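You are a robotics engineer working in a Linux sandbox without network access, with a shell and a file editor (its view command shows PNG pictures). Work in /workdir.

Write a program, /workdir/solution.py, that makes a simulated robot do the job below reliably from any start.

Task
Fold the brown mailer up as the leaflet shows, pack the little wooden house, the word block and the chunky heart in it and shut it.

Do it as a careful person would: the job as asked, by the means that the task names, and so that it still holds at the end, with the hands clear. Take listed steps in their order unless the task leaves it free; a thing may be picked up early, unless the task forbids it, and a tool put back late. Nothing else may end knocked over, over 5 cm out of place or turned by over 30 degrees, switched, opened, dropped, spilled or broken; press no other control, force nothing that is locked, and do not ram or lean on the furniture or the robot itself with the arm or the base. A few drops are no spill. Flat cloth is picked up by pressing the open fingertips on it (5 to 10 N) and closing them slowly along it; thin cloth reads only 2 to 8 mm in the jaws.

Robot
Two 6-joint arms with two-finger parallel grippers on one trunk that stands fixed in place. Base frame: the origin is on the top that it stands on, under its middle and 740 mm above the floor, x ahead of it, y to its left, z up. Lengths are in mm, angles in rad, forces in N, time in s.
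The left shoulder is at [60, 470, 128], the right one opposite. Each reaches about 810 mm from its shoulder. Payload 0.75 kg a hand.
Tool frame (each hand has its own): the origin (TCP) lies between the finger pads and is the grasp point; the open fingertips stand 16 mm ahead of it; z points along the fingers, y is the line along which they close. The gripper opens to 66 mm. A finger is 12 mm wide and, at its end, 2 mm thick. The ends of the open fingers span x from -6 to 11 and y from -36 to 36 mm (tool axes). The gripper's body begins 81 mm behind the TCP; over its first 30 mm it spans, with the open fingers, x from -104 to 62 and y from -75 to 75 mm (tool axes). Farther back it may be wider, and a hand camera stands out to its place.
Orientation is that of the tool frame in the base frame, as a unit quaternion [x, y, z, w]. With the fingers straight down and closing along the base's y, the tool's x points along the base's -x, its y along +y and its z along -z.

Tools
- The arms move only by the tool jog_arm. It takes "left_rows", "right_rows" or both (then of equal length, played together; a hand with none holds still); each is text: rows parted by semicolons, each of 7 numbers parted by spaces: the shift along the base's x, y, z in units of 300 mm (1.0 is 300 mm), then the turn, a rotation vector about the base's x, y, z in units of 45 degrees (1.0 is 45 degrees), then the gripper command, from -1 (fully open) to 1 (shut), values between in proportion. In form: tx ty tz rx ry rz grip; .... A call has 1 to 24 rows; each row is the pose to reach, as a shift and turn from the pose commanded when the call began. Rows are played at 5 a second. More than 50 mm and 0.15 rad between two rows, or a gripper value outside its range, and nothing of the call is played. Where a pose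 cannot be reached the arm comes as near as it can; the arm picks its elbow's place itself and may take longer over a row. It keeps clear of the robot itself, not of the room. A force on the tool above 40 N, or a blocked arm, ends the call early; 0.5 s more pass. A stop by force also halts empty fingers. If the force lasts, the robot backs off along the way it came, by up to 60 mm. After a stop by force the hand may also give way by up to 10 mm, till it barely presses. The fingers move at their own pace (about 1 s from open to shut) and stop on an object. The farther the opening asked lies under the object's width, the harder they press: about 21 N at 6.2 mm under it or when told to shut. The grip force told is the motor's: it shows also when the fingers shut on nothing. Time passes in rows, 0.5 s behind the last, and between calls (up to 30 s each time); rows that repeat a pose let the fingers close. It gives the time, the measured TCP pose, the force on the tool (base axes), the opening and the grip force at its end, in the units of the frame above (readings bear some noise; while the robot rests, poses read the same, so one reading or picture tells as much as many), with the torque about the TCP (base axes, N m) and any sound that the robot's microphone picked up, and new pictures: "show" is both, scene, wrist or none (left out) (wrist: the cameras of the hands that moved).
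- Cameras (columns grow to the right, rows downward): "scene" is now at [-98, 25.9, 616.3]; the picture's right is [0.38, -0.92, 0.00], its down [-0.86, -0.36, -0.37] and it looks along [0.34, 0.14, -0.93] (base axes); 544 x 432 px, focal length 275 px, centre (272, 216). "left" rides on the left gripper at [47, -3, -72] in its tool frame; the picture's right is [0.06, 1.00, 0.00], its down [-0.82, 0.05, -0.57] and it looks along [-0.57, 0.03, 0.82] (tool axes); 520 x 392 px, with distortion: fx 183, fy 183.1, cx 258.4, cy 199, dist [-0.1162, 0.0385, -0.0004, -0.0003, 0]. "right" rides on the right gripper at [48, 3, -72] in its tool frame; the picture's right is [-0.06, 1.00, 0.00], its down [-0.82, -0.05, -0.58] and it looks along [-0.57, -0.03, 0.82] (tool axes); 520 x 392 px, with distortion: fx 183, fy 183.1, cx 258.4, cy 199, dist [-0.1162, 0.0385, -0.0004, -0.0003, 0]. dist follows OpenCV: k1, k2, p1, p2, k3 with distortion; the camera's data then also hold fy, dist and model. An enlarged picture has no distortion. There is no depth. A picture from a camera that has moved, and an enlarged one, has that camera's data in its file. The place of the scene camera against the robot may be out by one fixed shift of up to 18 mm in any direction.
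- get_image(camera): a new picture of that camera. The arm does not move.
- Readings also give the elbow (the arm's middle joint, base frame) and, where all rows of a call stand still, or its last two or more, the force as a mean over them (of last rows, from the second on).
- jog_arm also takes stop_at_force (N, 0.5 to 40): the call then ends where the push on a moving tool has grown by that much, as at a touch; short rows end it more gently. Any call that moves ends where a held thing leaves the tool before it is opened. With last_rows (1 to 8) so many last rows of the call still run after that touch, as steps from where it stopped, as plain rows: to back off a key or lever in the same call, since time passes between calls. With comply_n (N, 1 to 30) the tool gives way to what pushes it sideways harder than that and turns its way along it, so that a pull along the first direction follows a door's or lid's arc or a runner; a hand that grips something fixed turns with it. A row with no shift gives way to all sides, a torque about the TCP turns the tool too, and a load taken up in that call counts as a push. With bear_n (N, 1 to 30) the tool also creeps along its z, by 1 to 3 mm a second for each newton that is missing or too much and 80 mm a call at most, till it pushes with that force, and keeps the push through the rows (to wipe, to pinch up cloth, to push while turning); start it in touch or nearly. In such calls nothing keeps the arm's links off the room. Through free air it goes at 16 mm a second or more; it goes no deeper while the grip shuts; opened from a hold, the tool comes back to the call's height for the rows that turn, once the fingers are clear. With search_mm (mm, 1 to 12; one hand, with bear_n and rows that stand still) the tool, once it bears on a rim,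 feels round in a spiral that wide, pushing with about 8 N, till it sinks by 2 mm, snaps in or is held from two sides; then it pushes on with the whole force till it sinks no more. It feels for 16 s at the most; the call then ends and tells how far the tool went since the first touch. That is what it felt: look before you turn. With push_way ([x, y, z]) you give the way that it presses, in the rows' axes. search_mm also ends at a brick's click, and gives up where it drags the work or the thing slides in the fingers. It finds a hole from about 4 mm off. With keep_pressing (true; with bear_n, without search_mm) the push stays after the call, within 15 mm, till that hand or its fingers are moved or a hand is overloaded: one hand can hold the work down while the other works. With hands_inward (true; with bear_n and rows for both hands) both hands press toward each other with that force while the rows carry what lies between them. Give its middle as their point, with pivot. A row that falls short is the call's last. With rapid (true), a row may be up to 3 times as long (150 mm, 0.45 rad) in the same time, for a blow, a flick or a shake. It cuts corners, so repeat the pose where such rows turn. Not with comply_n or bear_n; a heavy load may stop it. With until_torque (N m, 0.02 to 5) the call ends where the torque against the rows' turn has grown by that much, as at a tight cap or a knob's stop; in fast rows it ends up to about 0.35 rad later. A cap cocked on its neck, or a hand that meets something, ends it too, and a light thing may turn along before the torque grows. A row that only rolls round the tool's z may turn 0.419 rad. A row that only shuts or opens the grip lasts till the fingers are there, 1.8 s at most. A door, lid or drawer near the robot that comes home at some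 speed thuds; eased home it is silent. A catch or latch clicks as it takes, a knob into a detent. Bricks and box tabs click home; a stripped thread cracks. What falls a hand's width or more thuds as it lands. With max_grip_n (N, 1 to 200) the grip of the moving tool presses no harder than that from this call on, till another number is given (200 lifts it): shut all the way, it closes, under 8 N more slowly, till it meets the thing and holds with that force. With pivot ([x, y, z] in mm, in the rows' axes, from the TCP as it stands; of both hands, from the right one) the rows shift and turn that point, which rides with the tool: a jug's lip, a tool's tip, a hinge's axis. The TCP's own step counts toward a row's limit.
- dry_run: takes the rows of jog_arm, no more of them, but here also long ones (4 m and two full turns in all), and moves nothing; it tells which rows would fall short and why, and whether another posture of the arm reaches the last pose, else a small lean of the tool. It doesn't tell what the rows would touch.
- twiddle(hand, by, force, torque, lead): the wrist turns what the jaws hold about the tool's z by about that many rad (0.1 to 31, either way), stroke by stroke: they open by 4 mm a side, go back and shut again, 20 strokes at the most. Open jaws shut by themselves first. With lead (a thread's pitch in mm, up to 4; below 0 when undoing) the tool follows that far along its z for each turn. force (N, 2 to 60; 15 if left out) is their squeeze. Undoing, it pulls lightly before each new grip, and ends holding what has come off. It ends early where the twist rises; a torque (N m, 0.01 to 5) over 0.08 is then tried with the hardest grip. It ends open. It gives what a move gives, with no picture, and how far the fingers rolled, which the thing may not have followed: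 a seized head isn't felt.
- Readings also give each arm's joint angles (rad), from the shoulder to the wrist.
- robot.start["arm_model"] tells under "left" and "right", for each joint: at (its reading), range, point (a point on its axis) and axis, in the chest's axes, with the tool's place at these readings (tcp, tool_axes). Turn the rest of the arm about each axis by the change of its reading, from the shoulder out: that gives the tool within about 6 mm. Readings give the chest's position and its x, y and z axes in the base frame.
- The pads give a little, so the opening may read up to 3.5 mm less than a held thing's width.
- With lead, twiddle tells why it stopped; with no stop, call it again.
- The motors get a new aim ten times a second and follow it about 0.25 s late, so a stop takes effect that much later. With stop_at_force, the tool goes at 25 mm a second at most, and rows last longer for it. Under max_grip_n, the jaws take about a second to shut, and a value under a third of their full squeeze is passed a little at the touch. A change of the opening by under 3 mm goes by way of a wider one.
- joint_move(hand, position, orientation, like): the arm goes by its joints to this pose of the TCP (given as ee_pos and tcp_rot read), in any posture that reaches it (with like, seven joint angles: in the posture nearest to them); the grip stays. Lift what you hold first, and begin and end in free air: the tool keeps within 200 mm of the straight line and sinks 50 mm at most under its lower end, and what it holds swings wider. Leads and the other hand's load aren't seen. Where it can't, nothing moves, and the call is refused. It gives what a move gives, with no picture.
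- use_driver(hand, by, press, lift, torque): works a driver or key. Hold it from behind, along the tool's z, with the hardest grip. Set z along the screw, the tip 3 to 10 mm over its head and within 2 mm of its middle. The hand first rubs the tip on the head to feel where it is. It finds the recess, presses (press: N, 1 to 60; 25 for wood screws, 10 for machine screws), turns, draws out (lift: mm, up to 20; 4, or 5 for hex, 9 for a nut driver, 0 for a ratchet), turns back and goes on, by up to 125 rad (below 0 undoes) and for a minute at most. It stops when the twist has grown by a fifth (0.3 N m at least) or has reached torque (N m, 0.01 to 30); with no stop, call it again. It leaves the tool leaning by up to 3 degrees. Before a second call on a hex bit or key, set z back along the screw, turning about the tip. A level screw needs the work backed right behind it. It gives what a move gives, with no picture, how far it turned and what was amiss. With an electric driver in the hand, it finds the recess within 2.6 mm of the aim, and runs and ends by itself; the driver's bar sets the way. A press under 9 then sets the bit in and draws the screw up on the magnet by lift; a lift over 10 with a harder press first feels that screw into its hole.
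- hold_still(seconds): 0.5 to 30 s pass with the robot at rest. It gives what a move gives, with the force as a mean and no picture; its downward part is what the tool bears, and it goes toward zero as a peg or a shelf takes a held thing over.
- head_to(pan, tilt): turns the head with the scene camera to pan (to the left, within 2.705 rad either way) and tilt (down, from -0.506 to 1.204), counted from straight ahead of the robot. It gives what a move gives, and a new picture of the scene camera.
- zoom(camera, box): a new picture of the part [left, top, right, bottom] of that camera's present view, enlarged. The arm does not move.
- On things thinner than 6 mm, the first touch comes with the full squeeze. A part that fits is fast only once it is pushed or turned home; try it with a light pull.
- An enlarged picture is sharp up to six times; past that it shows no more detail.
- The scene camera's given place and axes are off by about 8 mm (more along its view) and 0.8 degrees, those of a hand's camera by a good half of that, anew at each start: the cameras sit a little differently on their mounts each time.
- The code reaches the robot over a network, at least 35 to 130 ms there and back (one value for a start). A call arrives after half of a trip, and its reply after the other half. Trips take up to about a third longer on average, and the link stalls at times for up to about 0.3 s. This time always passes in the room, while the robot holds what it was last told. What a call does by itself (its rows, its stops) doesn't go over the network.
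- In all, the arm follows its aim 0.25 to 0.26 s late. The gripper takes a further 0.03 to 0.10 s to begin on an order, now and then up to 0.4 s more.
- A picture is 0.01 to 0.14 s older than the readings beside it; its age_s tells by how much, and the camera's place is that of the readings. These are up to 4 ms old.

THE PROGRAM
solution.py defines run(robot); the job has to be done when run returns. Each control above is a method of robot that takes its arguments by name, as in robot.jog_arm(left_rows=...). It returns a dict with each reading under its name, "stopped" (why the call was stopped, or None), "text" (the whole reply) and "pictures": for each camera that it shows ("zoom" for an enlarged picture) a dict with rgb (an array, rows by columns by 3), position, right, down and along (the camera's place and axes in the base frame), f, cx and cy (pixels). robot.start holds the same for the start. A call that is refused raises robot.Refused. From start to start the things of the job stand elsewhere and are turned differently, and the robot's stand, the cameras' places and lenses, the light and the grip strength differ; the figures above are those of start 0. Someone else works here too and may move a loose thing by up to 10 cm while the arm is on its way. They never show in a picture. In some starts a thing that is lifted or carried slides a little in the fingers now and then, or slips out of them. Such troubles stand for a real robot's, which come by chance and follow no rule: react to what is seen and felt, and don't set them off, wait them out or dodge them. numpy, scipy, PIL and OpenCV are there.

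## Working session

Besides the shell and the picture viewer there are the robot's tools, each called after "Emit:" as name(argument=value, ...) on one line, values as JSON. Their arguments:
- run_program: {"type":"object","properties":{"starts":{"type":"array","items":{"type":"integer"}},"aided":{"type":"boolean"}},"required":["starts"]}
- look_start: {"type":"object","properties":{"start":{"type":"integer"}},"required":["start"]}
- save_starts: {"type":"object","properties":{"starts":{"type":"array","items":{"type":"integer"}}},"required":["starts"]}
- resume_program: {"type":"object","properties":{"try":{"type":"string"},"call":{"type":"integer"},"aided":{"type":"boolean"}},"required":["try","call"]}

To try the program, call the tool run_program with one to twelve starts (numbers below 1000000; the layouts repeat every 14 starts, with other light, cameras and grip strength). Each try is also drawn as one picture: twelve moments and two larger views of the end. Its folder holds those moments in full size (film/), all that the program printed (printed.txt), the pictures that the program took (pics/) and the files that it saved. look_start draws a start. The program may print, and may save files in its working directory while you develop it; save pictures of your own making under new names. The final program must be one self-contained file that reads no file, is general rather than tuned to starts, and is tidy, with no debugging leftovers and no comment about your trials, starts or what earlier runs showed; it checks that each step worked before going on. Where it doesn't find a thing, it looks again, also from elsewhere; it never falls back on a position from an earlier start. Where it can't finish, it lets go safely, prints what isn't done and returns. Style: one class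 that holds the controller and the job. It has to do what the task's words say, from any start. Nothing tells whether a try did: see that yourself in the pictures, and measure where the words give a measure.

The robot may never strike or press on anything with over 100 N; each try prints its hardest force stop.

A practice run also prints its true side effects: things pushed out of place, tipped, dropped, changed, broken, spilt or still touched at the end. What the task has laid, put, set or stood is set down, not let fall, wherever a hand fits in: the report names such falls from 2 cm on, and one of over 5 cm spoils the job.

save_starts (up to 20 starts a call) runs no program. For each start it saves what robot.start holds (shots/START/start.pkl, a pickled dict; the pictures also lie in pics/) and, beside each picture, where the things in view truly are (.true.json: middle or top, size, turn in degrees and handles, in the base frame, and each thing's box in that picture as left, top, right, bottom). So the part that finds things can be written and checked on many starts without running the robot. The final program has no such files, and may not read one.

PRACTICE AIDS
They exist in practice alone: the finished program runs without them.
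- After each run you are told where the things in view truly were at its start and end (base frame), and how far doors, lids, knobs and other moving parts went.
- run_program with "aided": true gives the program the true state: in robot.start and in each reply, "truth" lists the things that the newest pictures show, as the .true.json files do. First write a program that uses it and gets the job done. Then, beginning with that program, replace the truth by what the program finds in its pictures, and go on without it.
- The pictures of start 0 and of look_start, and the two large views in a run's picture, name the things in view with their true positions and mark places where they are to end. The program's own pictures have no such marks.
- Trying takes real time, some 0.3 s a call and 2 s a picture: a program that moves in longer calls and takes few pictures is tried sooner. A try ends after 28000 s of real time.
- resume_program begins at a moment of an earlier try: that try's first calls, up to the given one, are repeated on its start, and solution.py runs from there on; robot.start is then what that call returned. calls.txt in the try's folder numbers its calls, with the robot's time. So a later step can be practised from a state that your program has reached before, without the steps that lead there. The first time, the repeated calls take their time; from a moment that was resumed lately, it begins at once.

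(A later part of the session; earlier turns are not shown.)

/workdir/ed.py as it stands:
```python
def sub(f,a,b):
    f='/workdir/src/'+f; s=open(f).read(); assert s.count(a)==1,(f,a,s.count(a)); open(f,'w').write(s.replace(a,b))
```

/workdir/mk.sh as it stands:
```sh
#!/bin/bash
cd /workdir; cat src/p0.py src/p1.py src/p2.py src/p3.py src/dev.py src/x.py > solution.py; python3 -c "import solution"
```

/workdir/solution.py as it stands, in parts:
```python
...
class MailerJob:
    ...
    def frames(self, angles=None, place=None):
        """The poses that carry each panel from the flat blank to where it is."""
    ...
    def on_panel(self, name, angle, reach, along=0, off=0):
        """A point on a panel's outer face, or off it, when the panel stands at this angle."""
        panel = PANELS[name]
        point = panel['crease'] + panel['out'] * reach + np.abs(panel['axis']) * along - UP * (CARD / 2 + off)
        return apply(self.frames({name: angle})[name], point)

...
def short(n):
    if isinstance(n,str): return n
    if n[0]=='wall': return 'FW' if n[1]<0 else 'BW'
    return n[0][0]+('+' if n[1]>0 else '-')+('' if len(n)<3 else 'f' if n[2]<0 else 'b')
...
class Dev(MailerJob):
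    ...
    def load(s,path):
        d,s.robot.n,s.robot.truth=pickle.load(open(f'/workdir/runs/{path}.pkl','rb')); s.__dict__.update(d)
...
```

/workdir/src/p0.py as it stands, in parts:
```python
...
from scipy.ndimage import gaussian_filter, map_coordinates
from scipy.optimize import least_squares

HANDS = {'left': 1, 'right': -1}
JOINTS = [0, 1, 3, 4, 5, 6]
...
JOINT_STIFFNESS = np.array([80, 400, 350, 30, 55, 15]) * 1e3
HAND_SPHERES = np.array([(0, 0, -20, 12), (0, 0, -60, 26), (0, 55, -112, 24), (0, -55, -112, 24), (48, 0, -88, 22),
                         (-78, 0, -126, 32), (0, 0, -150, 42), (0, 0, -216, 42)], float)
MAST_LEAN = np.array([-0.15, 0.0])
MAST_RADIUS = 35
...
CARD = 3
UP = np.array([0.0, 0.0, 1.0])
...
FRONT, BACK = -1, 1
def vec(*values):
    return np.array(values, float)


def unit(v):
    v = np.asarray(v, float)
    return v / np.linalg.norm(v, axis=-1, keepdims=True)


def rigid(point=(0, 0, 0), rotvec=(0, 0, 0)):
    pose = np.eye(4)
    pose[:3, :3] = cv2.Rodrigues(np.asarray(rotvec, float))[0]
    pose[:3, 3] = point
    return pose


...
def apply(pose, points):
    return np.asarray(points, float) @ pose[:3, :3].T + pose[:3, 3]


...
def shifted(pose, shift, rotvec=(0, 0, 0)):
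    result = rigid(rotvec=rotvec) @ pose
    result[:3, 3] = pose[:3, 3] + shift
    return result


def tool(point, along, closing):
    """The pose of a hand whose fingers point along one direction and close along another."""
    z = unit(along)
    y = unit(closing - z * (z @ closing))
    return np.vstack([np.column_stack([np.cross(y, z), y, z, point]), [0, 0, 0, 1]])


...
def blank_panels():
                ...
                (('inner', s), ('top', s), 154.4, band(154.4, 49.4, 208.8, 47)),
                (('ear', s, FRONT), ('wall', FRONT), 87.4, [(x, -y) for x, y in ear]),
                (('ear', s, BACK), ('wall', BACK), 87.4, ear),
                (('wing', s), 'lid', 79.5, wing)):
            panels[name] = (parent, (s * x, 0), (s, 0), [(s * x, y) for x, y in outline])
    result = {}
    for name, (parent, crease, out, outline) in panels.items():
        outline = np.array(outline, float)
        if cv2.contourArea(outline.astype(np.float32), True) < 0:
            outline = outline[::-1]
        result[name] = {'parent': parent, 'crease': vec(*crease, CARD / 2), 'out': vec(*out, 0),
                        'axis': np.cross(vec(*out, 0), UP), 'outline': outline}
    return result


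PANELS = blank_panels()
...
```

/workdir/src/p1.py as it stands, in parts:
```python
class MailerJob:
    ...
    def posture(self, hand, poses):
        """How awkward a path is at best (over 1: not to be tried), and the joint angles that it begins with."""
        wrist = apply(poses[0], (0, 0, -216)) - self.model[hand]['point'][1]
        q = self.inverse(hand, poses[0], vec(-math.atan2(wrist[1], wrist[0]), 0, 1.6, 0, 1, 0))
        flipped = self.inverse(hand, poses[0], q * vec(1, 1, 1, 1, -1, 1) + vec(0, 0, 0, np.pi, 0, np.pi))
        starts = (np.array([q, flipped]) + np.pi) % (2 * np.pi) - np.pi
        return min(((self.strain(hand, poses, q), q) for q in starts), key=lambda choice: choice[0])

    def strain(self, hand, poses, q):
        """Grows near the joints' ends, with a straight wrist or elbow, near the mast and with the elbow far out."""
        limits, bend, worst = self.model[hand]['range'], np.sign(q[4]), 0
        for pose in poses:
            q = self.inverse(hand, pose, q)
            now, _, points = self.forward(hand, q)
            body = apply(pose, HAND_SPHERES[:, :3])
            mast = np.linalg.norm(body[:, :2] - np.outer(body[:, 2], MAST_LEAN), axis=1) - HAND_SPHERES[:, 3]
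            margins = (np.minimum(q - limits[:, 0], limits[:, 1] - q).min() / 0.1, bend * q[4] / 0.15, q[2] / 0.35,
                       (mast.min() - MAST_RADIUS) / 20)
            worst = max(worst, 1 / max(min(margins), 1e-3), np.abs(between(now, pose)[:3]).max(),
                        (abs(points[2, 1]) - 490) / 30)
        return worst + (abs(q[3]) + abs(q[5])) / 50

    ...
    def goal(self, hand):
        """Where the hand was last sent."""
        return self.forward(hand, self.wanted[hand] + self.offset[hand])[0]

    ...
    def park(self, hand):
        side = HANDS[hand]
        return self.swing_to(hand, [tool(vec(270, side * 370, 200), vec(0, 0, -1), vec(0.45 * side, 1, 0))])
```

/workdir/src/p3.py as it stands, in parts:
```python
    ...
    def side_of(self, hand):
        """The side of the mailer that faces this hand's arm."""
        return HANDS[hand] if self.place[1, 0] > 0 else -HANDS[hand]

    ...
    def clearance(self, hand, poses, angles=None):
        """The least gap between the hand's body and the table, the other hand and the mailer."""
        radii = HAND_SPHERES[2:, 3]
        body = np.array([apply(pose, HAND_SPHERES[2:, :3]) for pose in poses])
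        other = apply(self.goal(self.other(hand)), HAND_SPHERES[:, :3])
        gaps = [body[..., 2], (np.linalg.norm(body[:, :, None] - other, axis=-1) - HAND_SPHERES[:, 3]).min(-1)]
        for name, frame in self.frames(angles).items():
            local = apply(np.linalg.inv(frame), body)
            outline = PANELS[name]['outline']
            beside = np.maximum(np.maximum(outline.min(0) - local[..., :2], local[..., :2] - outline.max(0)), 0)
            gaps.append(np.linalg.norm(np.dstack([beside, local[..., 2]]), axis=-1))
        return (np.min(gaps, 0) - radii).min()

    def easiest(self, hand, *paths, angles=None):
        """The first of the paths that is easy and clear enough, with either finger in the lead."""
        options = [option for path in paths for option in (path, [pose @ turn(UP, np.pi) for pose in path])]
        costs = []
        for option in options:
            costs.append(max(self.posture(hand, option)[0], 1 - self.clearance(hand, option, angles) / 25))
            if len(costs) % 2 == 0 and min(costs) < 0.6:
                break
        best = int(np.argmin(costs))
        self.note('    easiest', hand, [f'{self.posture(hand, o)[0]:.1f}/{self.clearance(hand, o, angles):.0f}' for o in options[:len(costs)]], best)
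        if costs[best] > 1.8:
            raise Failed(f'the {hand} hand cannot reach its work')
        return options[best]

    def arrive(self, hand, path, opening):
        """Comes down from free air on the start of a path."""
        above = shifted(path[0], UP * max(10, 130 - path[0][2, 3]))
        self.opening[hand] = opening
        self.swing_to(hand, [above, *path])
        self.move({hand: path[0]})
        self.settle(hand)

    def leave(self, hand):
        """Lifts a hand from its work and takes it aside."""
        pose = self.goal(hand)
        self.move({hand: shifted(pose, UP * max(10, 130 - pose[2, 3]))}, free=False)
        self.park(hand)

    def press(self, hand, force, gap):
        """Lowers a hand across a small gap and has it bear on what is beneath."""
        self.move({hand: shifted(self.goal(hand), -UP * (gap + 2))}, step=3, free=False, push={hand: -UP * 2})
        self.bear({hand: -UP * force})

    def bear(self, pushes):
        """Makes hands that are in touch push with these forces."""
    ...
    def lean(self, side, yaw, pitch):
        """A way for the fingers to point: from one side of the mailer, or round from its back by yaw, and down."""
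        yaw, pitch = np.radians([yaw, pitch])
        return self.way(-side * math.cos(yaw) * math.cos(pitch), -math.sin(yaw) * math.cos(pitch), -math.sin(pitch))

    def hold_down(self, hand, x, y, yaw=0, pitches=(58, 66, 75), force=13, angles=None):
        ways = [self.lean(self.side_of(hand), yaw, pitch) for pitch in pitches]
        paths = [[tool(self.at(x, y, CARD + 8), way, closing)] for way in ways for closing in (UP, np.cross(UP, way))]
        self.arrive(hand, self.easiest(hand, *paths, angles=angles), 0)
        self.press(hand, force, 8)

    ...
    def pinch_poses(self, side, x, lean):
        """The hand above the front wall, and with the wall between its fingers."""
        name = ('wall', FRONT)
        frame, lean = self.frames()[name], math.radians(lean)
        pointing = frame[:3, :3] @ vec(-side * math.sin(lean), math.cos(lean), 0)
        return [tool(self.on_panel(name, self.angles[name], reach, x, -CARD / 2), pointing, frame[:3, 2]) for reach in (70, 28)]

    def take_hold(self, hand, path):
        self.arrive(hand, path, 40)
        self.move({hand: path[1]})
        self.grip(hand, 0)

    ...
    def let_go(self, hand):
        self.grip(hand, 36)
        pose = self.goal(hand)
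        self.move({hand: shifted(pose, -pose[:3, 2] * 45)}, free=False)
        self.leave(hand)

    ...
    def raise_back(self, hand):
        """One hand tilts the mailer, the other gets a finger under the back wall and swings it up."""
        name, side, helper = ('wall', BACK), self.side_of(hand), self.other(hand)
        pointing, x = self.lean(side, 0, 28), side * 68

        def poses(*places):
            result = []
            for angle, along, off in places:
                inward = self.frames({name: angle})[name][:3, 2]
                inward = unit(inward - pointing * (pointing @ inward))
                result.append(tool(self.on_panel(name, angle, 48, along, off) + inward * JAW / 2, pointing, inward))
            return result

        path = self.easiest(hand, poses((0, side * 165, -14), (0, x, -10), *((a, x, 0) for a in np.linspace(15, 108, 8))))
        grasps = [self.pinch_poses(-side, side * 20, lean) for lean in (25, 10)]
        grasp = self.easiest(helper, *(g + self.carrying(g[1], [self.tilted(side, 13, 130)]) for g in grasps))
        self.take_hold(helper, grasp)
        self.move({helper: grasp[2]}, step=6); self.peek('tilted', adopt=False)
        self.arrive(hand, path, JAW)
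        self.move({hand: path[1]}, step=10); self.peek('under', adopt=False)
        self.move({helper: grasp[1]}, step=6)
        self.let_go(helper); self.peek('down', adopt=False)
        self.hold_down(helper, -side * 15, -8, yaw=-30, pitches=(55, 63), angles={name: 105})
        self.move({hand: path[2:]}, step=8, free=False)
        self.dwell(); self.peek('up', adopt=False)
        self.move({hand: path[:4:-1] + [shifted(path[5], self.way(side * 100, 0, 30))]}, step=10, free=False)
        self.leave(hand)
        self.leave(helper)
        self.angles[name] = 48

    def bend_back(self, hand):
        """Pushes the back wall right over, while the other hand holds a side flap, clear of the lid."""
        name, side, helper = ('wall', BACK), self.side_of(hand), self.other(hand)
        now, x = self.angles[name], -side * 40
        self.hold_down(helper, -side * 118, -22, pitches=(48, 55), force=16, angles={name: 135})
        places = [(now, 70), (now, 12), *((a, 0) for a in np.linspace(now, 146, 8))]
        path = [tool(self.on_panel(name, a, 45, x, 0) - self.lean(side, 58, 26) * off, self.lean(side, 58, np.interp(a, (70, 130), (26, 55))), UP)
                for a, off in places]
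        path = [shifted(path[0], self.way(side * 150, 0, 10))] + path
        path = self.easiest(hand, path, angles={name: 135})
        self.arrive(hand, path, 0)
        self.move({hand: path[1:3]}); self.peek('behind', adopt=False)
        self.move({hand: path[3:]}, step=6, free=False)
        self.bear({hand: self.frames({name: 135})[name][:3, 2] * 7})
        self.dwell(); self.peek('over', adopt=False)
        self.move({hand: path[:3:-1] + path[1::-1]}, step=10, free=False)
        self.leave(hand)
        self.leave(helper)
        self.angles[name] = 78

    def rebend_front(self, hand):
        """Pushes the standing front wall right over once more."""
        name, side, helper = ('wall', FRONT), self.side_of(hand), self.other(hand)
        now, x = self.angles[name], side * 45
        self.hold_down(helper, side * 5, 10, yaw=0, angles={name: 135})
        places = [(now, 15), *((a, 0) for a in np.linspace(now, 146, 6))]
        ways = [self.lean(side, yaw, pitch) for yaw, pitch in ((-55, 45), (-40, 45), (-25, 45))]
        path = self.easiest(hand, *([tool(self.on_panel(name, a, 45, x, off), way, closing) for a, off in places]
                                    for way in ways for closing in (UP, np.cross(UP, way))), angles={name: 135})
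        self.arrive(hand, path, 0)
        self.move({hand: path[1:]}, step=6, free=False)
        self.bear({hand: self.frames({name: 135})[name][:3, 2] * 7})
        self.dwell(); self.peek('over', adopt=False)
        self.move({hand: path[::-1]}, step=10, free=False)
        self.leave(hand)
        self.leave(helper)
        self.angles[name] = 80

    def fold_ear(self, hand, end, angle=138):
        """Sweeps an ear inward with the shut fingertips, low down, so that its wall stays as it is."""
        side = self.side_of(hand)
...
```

```bash
cd /workdir
cat > e_.py <<'EOF'
from ed import sub
sub('p0.py','''HAND_SPHERES = np.array([(0, 0, -20, 12), (0, 0, -60, 26), (0, 55, -112, 24), (0, -55, -112, 24), (48, 0, -88, 22),
                         (-78, 0, -126, 32), (0, 0, -150, 42), (0, 0, -216, 42)], float)
''','''HAND_BOXES = (((-26, 26), (-32, 32), (-97, -66)), ((-20, 20), (-75, 75), (-127, -97)), ((35, 62), (-14, 14), (-101, -76)),
              ((-104, -60), (-22, 22), (-151, -101)), ((-32, 32), (-32, 32), (-240, -127)))
HAND_GRAIN = 10
HAND_BODY = np.array([point for box in HAND_BOXES for point in itertools.product(
    *(np.linspace(low + HAND_GRAIN, high - HAND_GRAIN, (high - low) // 19) for low, high in box))])
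''')
sub('p1.py','''            body = apply(pose, HAND_SPHERES[:, :3])
            mast = np.linalg.norm(body[:, :2] - np.outer(body[:, 2], MAST_LEAN), axis=1) - HAND_SPHERES[:, 3]
''','''            body = apply(pose, HAND_BODY)
            mast = np.linalg.norm(body[:, :2] - np.outer(body[:, 2], MAST_LEAN), axis=1) - HAND_GRAIN
''')
sub('p3.py','''        radii = HAND_SPHERES[2:, 3]
        body = np.array([apply(pose, HAND_SPHERES[2:, :3]) for pose in poses])
        other = apply(self.goal(self.other(hand)), HAND_SPHERES[:, :3])
        gaps = [body[..., 2], (np.linalg.norm(body[:, :, None] - other, axis=-1) - HAND_SPHERES[:, 3]).min(-1)]
''','''        body = np.concatenate([apply(pose, HAND_BODY) for pose in poses])
        gaps = [body[:, 2], cdist(body, apply(self.goal(self.other(hand)), HAND_BODY)).min(1) - HAND_GRAIN]
''')
sub('p3.py','''            beside = np.maximum(np.maximum(outline.min(0) - local[..., :2], local[..., :2] - outline.max(0)), 0)
            gaps.append(np.linalg.norm(np.dstack([beside, local[..., 2]]), axis=-1))
        return (np.min(gaps, 0) - radii).min()
''','''            sides = unit(np.roll(outline, -1, 0) - outline)[:, ::-1] * (1, -1)
            beside = (local[:, :2] @ sides.T - (sides * outline).sum(1)).max(1)
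            gaps.append(np.hypot(np.maximum(beside, 0), local[:, 2] - CARD / 2))
        self.why = (['table', 'hand'] + list(PANELS))[np.argmin(np.min(gaps, 1))], int(np.argmin(np.min(gaps, 0)) // len(HAND_BODY))
        return np.min(gaps) - HAND_GRAIN
''')
sub('p3.py',"""[f'{self.posture(hand, o)[0]:.1f}/{self.clearance(hand, o, angles):.0f}' for o in options[:len(costs)]], best)""",
""" ' '.join(('*' if i == best else '') + f'{min(9, self.posture(hand, o)[0]):.1f}/{self.clearance(hand, o, angles):.0f}' + (f':{short(self.why[0])}@{self.why[1]}' if self.clearance(hand, o, angles) < 10 else '') for i, o in enumerate(options[:len(costs)])))""")
sub('p0.py','from scipy.optimize import least_squares\n','from scipy.optimize import least_squares\nfrom scipy.spatial.distance import cdist\n')
sub('p0.py','''        if cv2.contourArea(outline.astype(np.float32), True) < 0:
            outline = outline[::-1]
''','''        if cv2.contourArea(outline.astype(np.float32), True) < 0:
            outline = outline[::-1]
''')
EOF
python3 e_.py; cat > kin.py <<'EOF'
"""Offline reach / clearance tester: runs steps without the robot."""
import pickle, numpy as np, solution as S
from solution import *
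class R:
    start=pickle.load(open('/workdir/shots/2/start.pkl','rb'))
    class Refused(Exception): pass
class K(MailerJob):
    def __init__(s,x=215,y=-40,yaw=-90,**ang):
        s.q=None; super().__init__(R); s.q=1; s.place=rigid((x,y,0),UP*np.radians(yaw))
        for k,v in ang.items(): s.angles[[n for n in PANELS if short(n).replace('+','p').replace('-','m')==k][0]]=v
        for h in HANDS: s.park(h)
    def joints(s,h): return s.wanted[h] if s.q else super().joints(h)
    def play(s,aims):
        for h,p in aims.items(): s.aim[h]=p[-1]
        return True
    def swing_to(s,h,poses):
        s.aim[h]=s.wanted[h]=s.posture(h,poses)[1]; s.check(h); return True
    def check(s,h):
        l=s.model[h]['range']; q=s.wanted[h]
        if np.minimum(q-l[:,0],l[:,1]-q).min()<0.05: print('      !limit',h,np.degrees(q).round())
    def move(s,paths,*a,**k):
        r=super().move(paths,*a,**k)
        for h in paths: s.check(h)
        return r
    def dwell(s,*a): pass
    def peek(s,*a,**k): pass
    def show(s,*a): pass
    def do(s,name,*a,**k):
        print(name,a)
        try: getattr(s,name)(*a,**k)
        except Failed as e: print('   FAILED',e)
        for h in HANDS: s.park(h)
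EOF
python3 - <<'EOF'
import re
s=open('/workdir/src/p3.py').read()
i=s.index('    def bend_back')
s=s[:i]+'''    def bend_back(self, hand):
        """Pushes the back wall right over, while the other hand holds a side flap, clear of the lid."""
        name, side, helper = ('wall', BACK), self.side_of(hand), self.other(hand)
        now, x = self.angles[name], -side * 40
        self.hold_down(helper, -side * 118, -22, pitches=(48, 55), force=16, angles={name: 135})
        paths = []
        for yaw in (50, 42):
            arc = [tool(self.on_panel(name, a, 45, x), self.lean(side, yaw, np.interp(a, (70, 130), (27, 55))), UP)
                   for a in np.linspace(max(now, 55), 146, 9)]
            paths.append([shifted(arc[0], self.way(*shift)) for shift in ((side * 170, 90, 5), (0, 90, 5))] + arc)
        path = self.easiest(hand, *paths, angles={name: 135})
        self.arrive(hand, path, 0)
        self.move({hand: path[1]})
        self.move({hand: path[2:5]}, step=6, free=False); self.peek('behind', adopt=False)
        self.move({hand: path[5:]}, step=6, free=False)
        self.bear({hand: self.frames({name: 135})[name][:3, 2] * 7})
        self.dwell(); self.peek('over', adopt=False)
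        self.move({hand: path[:2:-1] + path[1::-1]}, step=10, free=False)
        self.leave(hand)
        self.leave(helper)
        self.angles[name] = 78

    def rebend_front(self, hand):
        """Pushes the standing front wall right over once more."""
        name, side, helper = ('wall', FRONT), self.side_of(hand), self.other(hand)
        now, x = self.angles[name], side * 45
        self.hold_down(helper, 0, 8, yaw=-5, pitches=(50, 58), angles={name: 135})
        places = [(now, 15), *((a, 0) for a in np.linspace(now, 146, 6))]
        ways = [self.lean(side, yaw, pitch) for yaw, pitch in ((-55, 55), (-40, 50), (-25, 45))]
        path = self.easiest(hand, *([tool(self.on_panel(name, a, 45, x, off), way, closing) for a, off in places]
                                    for way in ways for closing in (UP, np.cross(UP, way))), angles={name: 135})
        self.arrive(hand, path, 0)
        self.move({hand: path[1:]}, step=6, free=False)
        self.bear({hand: self.frames({name: 135})[name][:3, 2] * 7})
        self.dwell(); self.peek('over', adopt=False)
        self.move({hand: path[::-1]}, step=10, free=False)
        self.leave(hand)
        self.leave(helper)
        self.angles[name] = 80

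    def ear_point(self, name, angle, reach, height, off):
        """A point by an ear's outer face, with its wall all but upright."""
        wall = PANELS[name]['parent']
        point = PANELS[name]['crease'] + vec(name[1] * reach, wall[1] * (52.5 + height), -CARD / 2 - off)
        return apply(self.frames({wall: 85, name: angle})[name], point)

    def fold_back_ear(self, hand, angle=138):
        """Sweeps an ear inward with the shut fingertips, low down, so that its wall stays as it is."""
        side, helper = self.side_of(hand), self.other(hand)
        name = ('ear', side, BACK)
        now = self.angles[name]
        self.hold_down(helper, -side * 25, 0, yaw=-10, pitches=(50, 58))
        arc = [(now, 22), *((a, 3) for a in np.linspace(now, angle, 10))]
        ways = [self.lean(side, np.interp(a, (20, 70, 125), (15, -15, -80)), np.interp(a, (20, 70), (55, 60))) for a, _ in arc]
        points = [self.ear_point(name, a, 40, 18, off) for a, off in arc]
        path = self.easiest(hand, *([tool(p, way, np.cross(UP, way) if level else UP) for p, way in zip(points, ways)] for level in (0, 1)),
                            angles={name: 90})
        path = [shifted(path[0], self.way(side * 50, 0, 0))] + path
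        self.arrive(hand, path, 0)
        self.move({hand: path[1]})
        self.move({hand: path[2:6]}, step=6, free=False); self.peek('half', adopt=False)
        self.move({hand: path[6:]}, step=6, free=False)
        self.dwell(); self.peek('ear', adopt=False)
        self.move({hand: path[:6:-1] + [shifted(path[7], self.way(side * 35, -10, 10))]}, step=10, free=False)
        self.leave(hand)
        self.leave(helper)
        self.angles[name] = 80

    def hold_front(self, hand, x, angle=88):
        """Pinches the front wall, sets it upright and presses it on the table."""
        name = ('wall', FRONT)
        upright = self.frames({name: angle})[name] @ np.linalg.inv(self.frames()[name])
        grasps = [self.pinch_poses(self.side_of(hand), x, lean) for lean in (30, 20, 10)]
        grasp = self.easiest(hand, *(g + [upright @ g[1]] for g in grasps))
        self.take_hold(hand, grasp)
        self.press(hand, 8, 0)
        self.move({hand: upright @ self.goal(hand)}, free=False, push={hand: -UP * 8})
        self.angles[name] = angle

    def fold_front_ear(self, hand, angle=138):
        """Sweeps an ear inward with the shut fingertips while the other hand holds its wall."""
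        side, helper = self.side_of(hand), self.other(hand)
        name = ('ear', side, FRONT)
        now = self.angles[name]
        self.hold_front(helper, -side * 30, 84); self.peek('held', adopt=False)
        arc = [(now, 20), *((a, 5) for a in np.linspace(now, angle, 10))]
        points = [self.ear_point(name, a, 38, 30, off) for a, off in arc]
        ways = [self.lean(side, 0, pitch) for pitch in (85, 75)]
        path = self.easiest(hand, *([tool(p, way, self.way(*closing)) for p in points] for way in ways for closing in ((1, 0, 0), (0, 1, 0))),
                            angles={name: 90})
        self.arrive(hand, path, 0)
        self.move({hand: path[1:]}, step=6, free=False)
        self.dwell(); self.peek('ear', adopt=False)
        self.move({hand: path[:5:-1] + [shifted(path[6], self.way(side * 30, 0, 10))]}, step=10, free=False)
        self.leave(hand)
        self.let_go(helper)
        self.angles[name] = 80
'''
s=s.replace("np.linspace(15, 108, 8)","np.linspace(15, 118, 8)").replace("-side * 15, -8, yaw=-30, pitches=(55, 63), angles={name: 105}","-side * 10, -5, yaw=-20, pitches=(50, 58), angles={name: 100}")
open('/workdir/src/p3.py','w').write(s)
EOF
./mk.sh; cat > t.py <<'EOF'
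from kin import *
for x,y in ((215,-40),(195,-70)):
    print('=====',x,y)
    j=K(x,y,FW=77)
    j.do('raise_back','right'); j.angles[('wall',1)]=55; j.do('bend_back','right'); j.do('rebend_front','right')
    for h in HANDS: j.do('fold_back_ear',h)
    for h in HANDS: j.do('fold_front_ear',h)
EOF
time python3 t.py
```

```text
===== 215 -40
raise_back ('right',)
    easiest right *0.2/27 0.2/-5:table@9
    easiest left *0.5/25 0.7/27
    easiest left 1.3/3:e-f@0 1.3/-8:w-@0 1.3/-9:w-@0 1.3/-9:w-@0 *0.5/8:lid@0 0.5/-9:w-@0 0.4/-8:w-@0 1.2/-8:w-@0
bend_back ('right',)
    easiest left *0.5/23 0.5/23
    easiest right 0.8/23 0.8/23 *0.4/23 0.4/23
rebend_front ('right',)
    easiest left 0.7/11 0.6/-10:w-@0 0.6/-3:w-@0 0.7/-3:w-@0 *0.4/12 0.4/-9:lid@0
    easiest right *0.3/45 1.0/32
fold_back_ear ('left',)
    easiest right 0.9/-9:w+@0 0.9/24 0.9/12 0.9/12 0.6/-10:w+@0 0.6/24 *0.6/12 0.6/12
    easiest left 9.0/6:hand@10 9.0/12 *0.5/8:w-@0 9.0/7:w-@0
fold_back_ear ('right',)
    easiest left 1.0/7:e-b@0 1.0/-9:w-@0 1.0/8:e-b@0 1.1/8:e-b@0 *0.5/16 0.5/-10:w-@0
    easiest right 9.0/12 9.0/8:hand@10 *0.7/8:w+@0 9.0/7:w+@0
fold_front_ear ('left',)
    easiest right 2.3/30 *0.6/21
    easiest left *0.4/11 0.2/-4:w-@8
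fold_front_ear ('right',)
    easiest left *0.4/29 0.7/29
    easiest right *0.2/11 0.2/-4:w+@8
===== 195 -70
raise_back ('right',)
    easiest right *0.3/27 0.3/-5:table@9
    easiest left 0.8/25 0.9/27 *0.7/42 0.7/55
    easiest left 0.8/3:e-f@0 0.9/-8:w-@0 0.8/-9:w-@0 0.9/-9:w-@0 *0.5/8:lid@0 0.4/-9:w-@0 0.4/-8:w-@0 0.6/-8:w-@0
bend_back ('right',)
    easiest left 0.6/23 0.6/23 0.6/28 0.6/21 0.6/13 *0.6/13 0.6/18 0.6/18
    easiest right *0.4/23 0.6/23
rebend_front ('right',)
    easiest left 0.7/11 0.6/-10:w-@0 0.6/-3:w-@0 0.7/-3:w-@0 *0.4/12 0.4/-9:lid@0
    easiest right *0.3/45 9.0/32
fold_back_ear ('left',)
    easiest right 0.9/-9:w+@0 0.9/24 0.9/12 0.9/12 0.7/-10:w+@0 0.8/24 *0.7/12 0.8/12
    easiest left 9.0/6:hand@10 9.0/12 *0.5/8:w-@0 9.0/7:w-@0
fold_back_ear ('right',)
    easiest left 1.1/7:e-b@0 1.0/-9:w-@0 1.0/8:e-b@0 1.1/8:e-b@0 *0.4/16 0.4/-10:w-@0
    easiest right 9.0/12 9.0/8:hand@10 *0.7/8:w+@0 9.0/7:w+@0
fold_front_ear ('left',)
    easiest right 9.0/30 0.7/21 9.0/38 *0.3/34
    easiest left 0.8/5:hand@10 0.3/-4:w-@8 0.4/2:hand@10 1.5/16 *0.5/5:hand@10 0.3/-5:w-@8 0.3/2:hand@10 0.9/24
fold_front_ear ('right',)
    easiest left *0.5/29 2.1/29
    easiest right *0.2/11 0.2/-4:w+@8
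real	0m5.401s
user	0m5.202s
sys	0m0.058s
```

```bash
cd /workdir && wc -l src/*.py && cat src/p0.py
```

```text
   63 src/dev.py
  184 src/p0.py
  198 src/p1.py
  172 src/p2.py
  296 src/p3.py
    7 src/x.py
  920 total
"""Folds the brown mailer, packs the three things in it and shuts it.

Lengths are in mm. Poses are 4 x 4 matrices. A hand's pose has the tool's axes and lies midway
between the ends of the fingers. The mailer's frame lies under the middle of its floor, with
y towards the lid. Its panels are described on the flat blank, and their angles are in degrees.
"""
import itertools
import math

import cv2
import numpy as np
from scipy.ndimage import gaussian_filter, map_coordinates
from scipy.optimize import least_squares
from scipy.spatial.distance import cdist

HANDS = {'left': 1, 'right': -1}
JOINTS = [0, 1, 3, 4, 5, 6]
JOINT_PLAY = np.array([2.8, 8.5, 7.5, 3, 4.5, 2.8]) / 1e3
JOINT_PLAY_BY_LOAD = np.array([0, 10, 0, 0, 0, 0]) / 1e6
JOINT_SAG_BY_LOAD = np.array([0, 25, 12, 85, 70, 0]) / 1e6
JOINT_STIFFNESS = np.array([80, 400, 350, 30, 55, 15]) * 1e3
HAND_BOXES = (((-26, 26), (-32, 32), (-97, -66)), ((-20, 20), (-75, 75), (-127, -97)), ((35, 62), (-14, 14), (-101, -76)),
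              ((-104, -60), (-22, 22), (-151, -101)), ((-32, 32), (-32, 32), (-240, -127)))
HAND_GRAIN = 10
HAND_BODY = np.array([point for box in HAND_BOXES for point in itertools.product(
    *(np.linspace(low + HAND_GRAIN, high - HAND_GRAIN, (high - low) // 19) for low, high in box))])
MAST_LEAN = np.array([-0.15, 0.0])
MAST_RADIUS = 35
FINGER_END = 16
JAW = 66
CARD = 3
UP = np.array([0.0, 0.0, 1.0])
SIDES = (1, -1)
FRONT, BACK = -1, 1


def vec(*values):
    return np.array(values, float)


def unit(v):
    v = np.asarray(v, float)
    return v / np.linalg.norm(v, axis=-1, keepdims=True)


def rigid(point=(0, 0, 0), rotvec=(0, 0, 0)):
    pose = np.eye(4)
    pose[:3, :3] = cv2.Rodrigues(np.asarray(rotvec, float))[0]
    pose[:3, 3] = point
    return pose


def turn(axis, angle, point=(0, 0, 0)):
    pose = rigid(rotvec=np.asarray(axis) * angle)
    pose[:3, 3] = point - pose[:3, :3] @ point
    return pose


def apply(pose, points):
    return np.asarray(points, float) @ pose[:3, :3].T + pose[:3, 3]


def between(start, end):
    """The shift and the rotation vector that lead from one pose to another."""
    rotation = end[:3, :3] @ start[:3, :3].T
    angle = math.acos(np.clip((np.trace(rotation) - 1) / 2, -1, 1))
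    skew = (rotation - rotation.T)[[2, 0, 1], [1, 2, 0]] / 2
    rotvec = skew / np.sinc(angle / np.pi) if angle < 3 else cv2.Rodrigues(rotation)[0].ravel()
    return np.r_[end[:3, 3] - start[:3, 3], rotvec]


def shifted(pose, shift, rotvec=(0, 0, 0)):
    result = rigid(rotvec=rotvec) @ pose
    result[:3, 3] = pose[:3, 3] + shift
    return result


def tool(point, along, closing):
    """The pose of a hand whose fingers point along one direction and close along another."""
    z = unit(along)
    y = unit(closing - z * (z @ closing))
    return np.vstack([np.column_stack([np.cross(y, z), y, z, point]), [0, 0, 0, 1]])


def project(camera, points):
    local = (points - camera['position']) @ np.array([camera[k] for k in ('right', 'down', 'along')]).T
    x, y = np.moveaxis(local[..., :2] / np.maximum(local[..., 2:], 1), -1, 0)
    k1, k2, p1, p2, k3 = camera.get('dist', np.zeros(5))
    r2 = np.minimum(x * x + y * y, 9)
    k = 1 + r2 * (k1 + r2 * (k2 + r2 * k3))
    return np.stack([camera['cx'] + camera['f'] * (x * k + 2 * p1 * x * y + p2 * (r2 + 2 * x * x)),
                     camera['cy'] + camera.get('fy', camera['f']) * (y * k + p1 * (r2 + 2 * y * y) + 2 * p2 * x * y)], -1)


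def carried(camera, motion):
    """The camera after a rigid motion."""
    axes = {k: motion[:3, :3] @ camera[k] for k in ('right', 'down', 'along')}
    return {**camera, **axes, 'position': apply(motion, camera['position'])}


def peak(profiles, steps, span):
    """Where each profile has its highest peak, near ones preferred, and how high that is."""
    best = np.clip((profiles * np.exp(-0.5 * (steps / span) ** 2)).argmax(1), 1, len(steps) - 2)
    before, height, after = (profiles[np.arange(len(best)), best + k] for k in (-1, 0, 1))
    fraction = np.clip(0.5 * (before - after) / (before - 2 * height + after - 1e-9), -1, 1)
    return steps[best] + (steps[1] - steps[0]) * fraction, height


def blank_panels():
    """Each panel's parent, a point on its crease, the way out from the crease and its outline."""
    def mirrored(half):
        return half + [(-x, y) for x, y in half[::-1]]

    def band(x0, y0, x1, y1):
        return [(x0, -y0), (x1, -y1), (x1, y1), (x0, y0)]

    wall = [(87.4, 52.5), (87.4, 109.7)]
    notch = [(10.8, 109.7), (9.4, 104.2), (5.4, 100.2), (1, 98.8)]
    ear = [(87.4, 55.7), (131.5, 55.7), (135.4, 59.6), (135.4, 91.8), (111, 106), (87.4, 107.5)]
    wing = [(79.5, 112.5), (87, 113.5), (103, 122), (114, 135), (126.7, 156), (126.7, 187.5), (79.5, 204)]
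    panels = {
        'floor': (None, (0, 0), (0, 0), band(-90.7, 52.5, 90.7, 52.5)),
        ('wall', FRONT): ('floor', (0, -52.5), (0, -1), [(x, -y) for x, y in mirrored(wall + notch)]),
        ('wall', BACK): ('floor', (0, 52.5), (0, 1), mirrored(wall)),
        'lid': (('wall', BACK), (0, 109.7), (0, 1), mirrored([(79.5, 109.7), (79.5, 210.8)])),
        'tuck': ('lid', (0, 210.8), (0, 1),
                 mirrored([(74.3, 210.8), (74.3, 238), (71, 250), (62.5, 258.3), (51, 261.4)]))}
    for s in SIDES:
        for name, parent, x, outline in (
                (('outer', s), 'floor', 90.7, band(90.7, 54.2, 147.8, 54.2)),
                (('top', s), ('outer', s), 147.8, band(147.8, 49.8, 154.4, 49.8)),
                (('inner', s), ('top', s), 154.4, band(154.4, 49.4, 208.8, 47)),
                (('ear', s, FRONT), ('wall', FRONT), 87.4, [(x, -y) for x, y in ear]),
                (('ear', s, BACK), ('wall', BACK), 87.4, ear),
                (('wing', s), 'lid', 79.5, wing)):
            panels[name] = (parent, (s * x, 0), (s, 0), [(s * x, y) for x, y in outline])
    result = {}
    for name, (parent, crease, out, outline) in panels.items():
        outline = np.array(outline, float)
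        if cv2.contourArea(outline.astype(np.float32), True) < 0:
            outline = outline[::-1]
        result[name] = {'parent': parent, 'crease': vec(*crease, CARD / 2), 'out': vec(*out, 0),
                        'axis': np.cross(vec(*out, 0), UP), 'outline': outline}
    return result


PANELS = blank_panels()


def contains(outline, points):
    """Which of the points lie in a polygon."""
    a, b = outline, np.roll(outline, -1, 0)
    x, y = points[:, :1], points[:, 1:2]
    crosses = (a[:, 1] > y) != (b[:, 1] > y)
    return (crosses & (x < a[:, 0] + (y - a[:, 1]) * (b[:, 0] - a[:, 0]) / (b[:, 1] - a[:, 1] + 1e-9))).sum(1) % 2 == 1


def blank_edges(step=4):
    """Points along the cut edges of the flat blank: panel, point, outward normal, is it a crease."""
    slots = [np.array([(81.5, 16.5), (81.5, 38.6), (86.2, 38.6), (86.2, 16.5)])[::sx * sy] * (sx, sy)
             for sx in SIDES for sy in SIDES]
    rings = [(name, panel['outline']) for name, panel in PANELS.items()] + [('floor', slot) for slot in slots]
    names, points, normals = [], [], []
    for name, ring in rings:
        for a, b in zip(ring, np.roll(ring, -1, 0)):
            length = np.linalg.norm(b - a)
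            count = int(length / step) if length > 6 else 0
            for t in (np.arange(count) + 0.5) / max(count, 1):
                names.append(list(PANELS).index(name))
                points.append([*(a + (b - a) * t), CARD])
                normals.append([(b - a)[1] / length, (a - b)[0] / length, 0])
    names, points, normals = np.array(names), np.array(points), np.array(normals)
    beyond = (points + 0.3 * normals)[:, :2]
    joined = np.any([contains(p['outline'], beyond) & (names != i) for i, p in enumerate(PANELS.values())], 0)
    return names, points, normals, joined


EDGE_PANEL, EDGE_POINT, EDGE_NORMAL, EDGE_JOINED = blank_edges()


class Failed(Exception):
    """A step of the job could not be done."""
```

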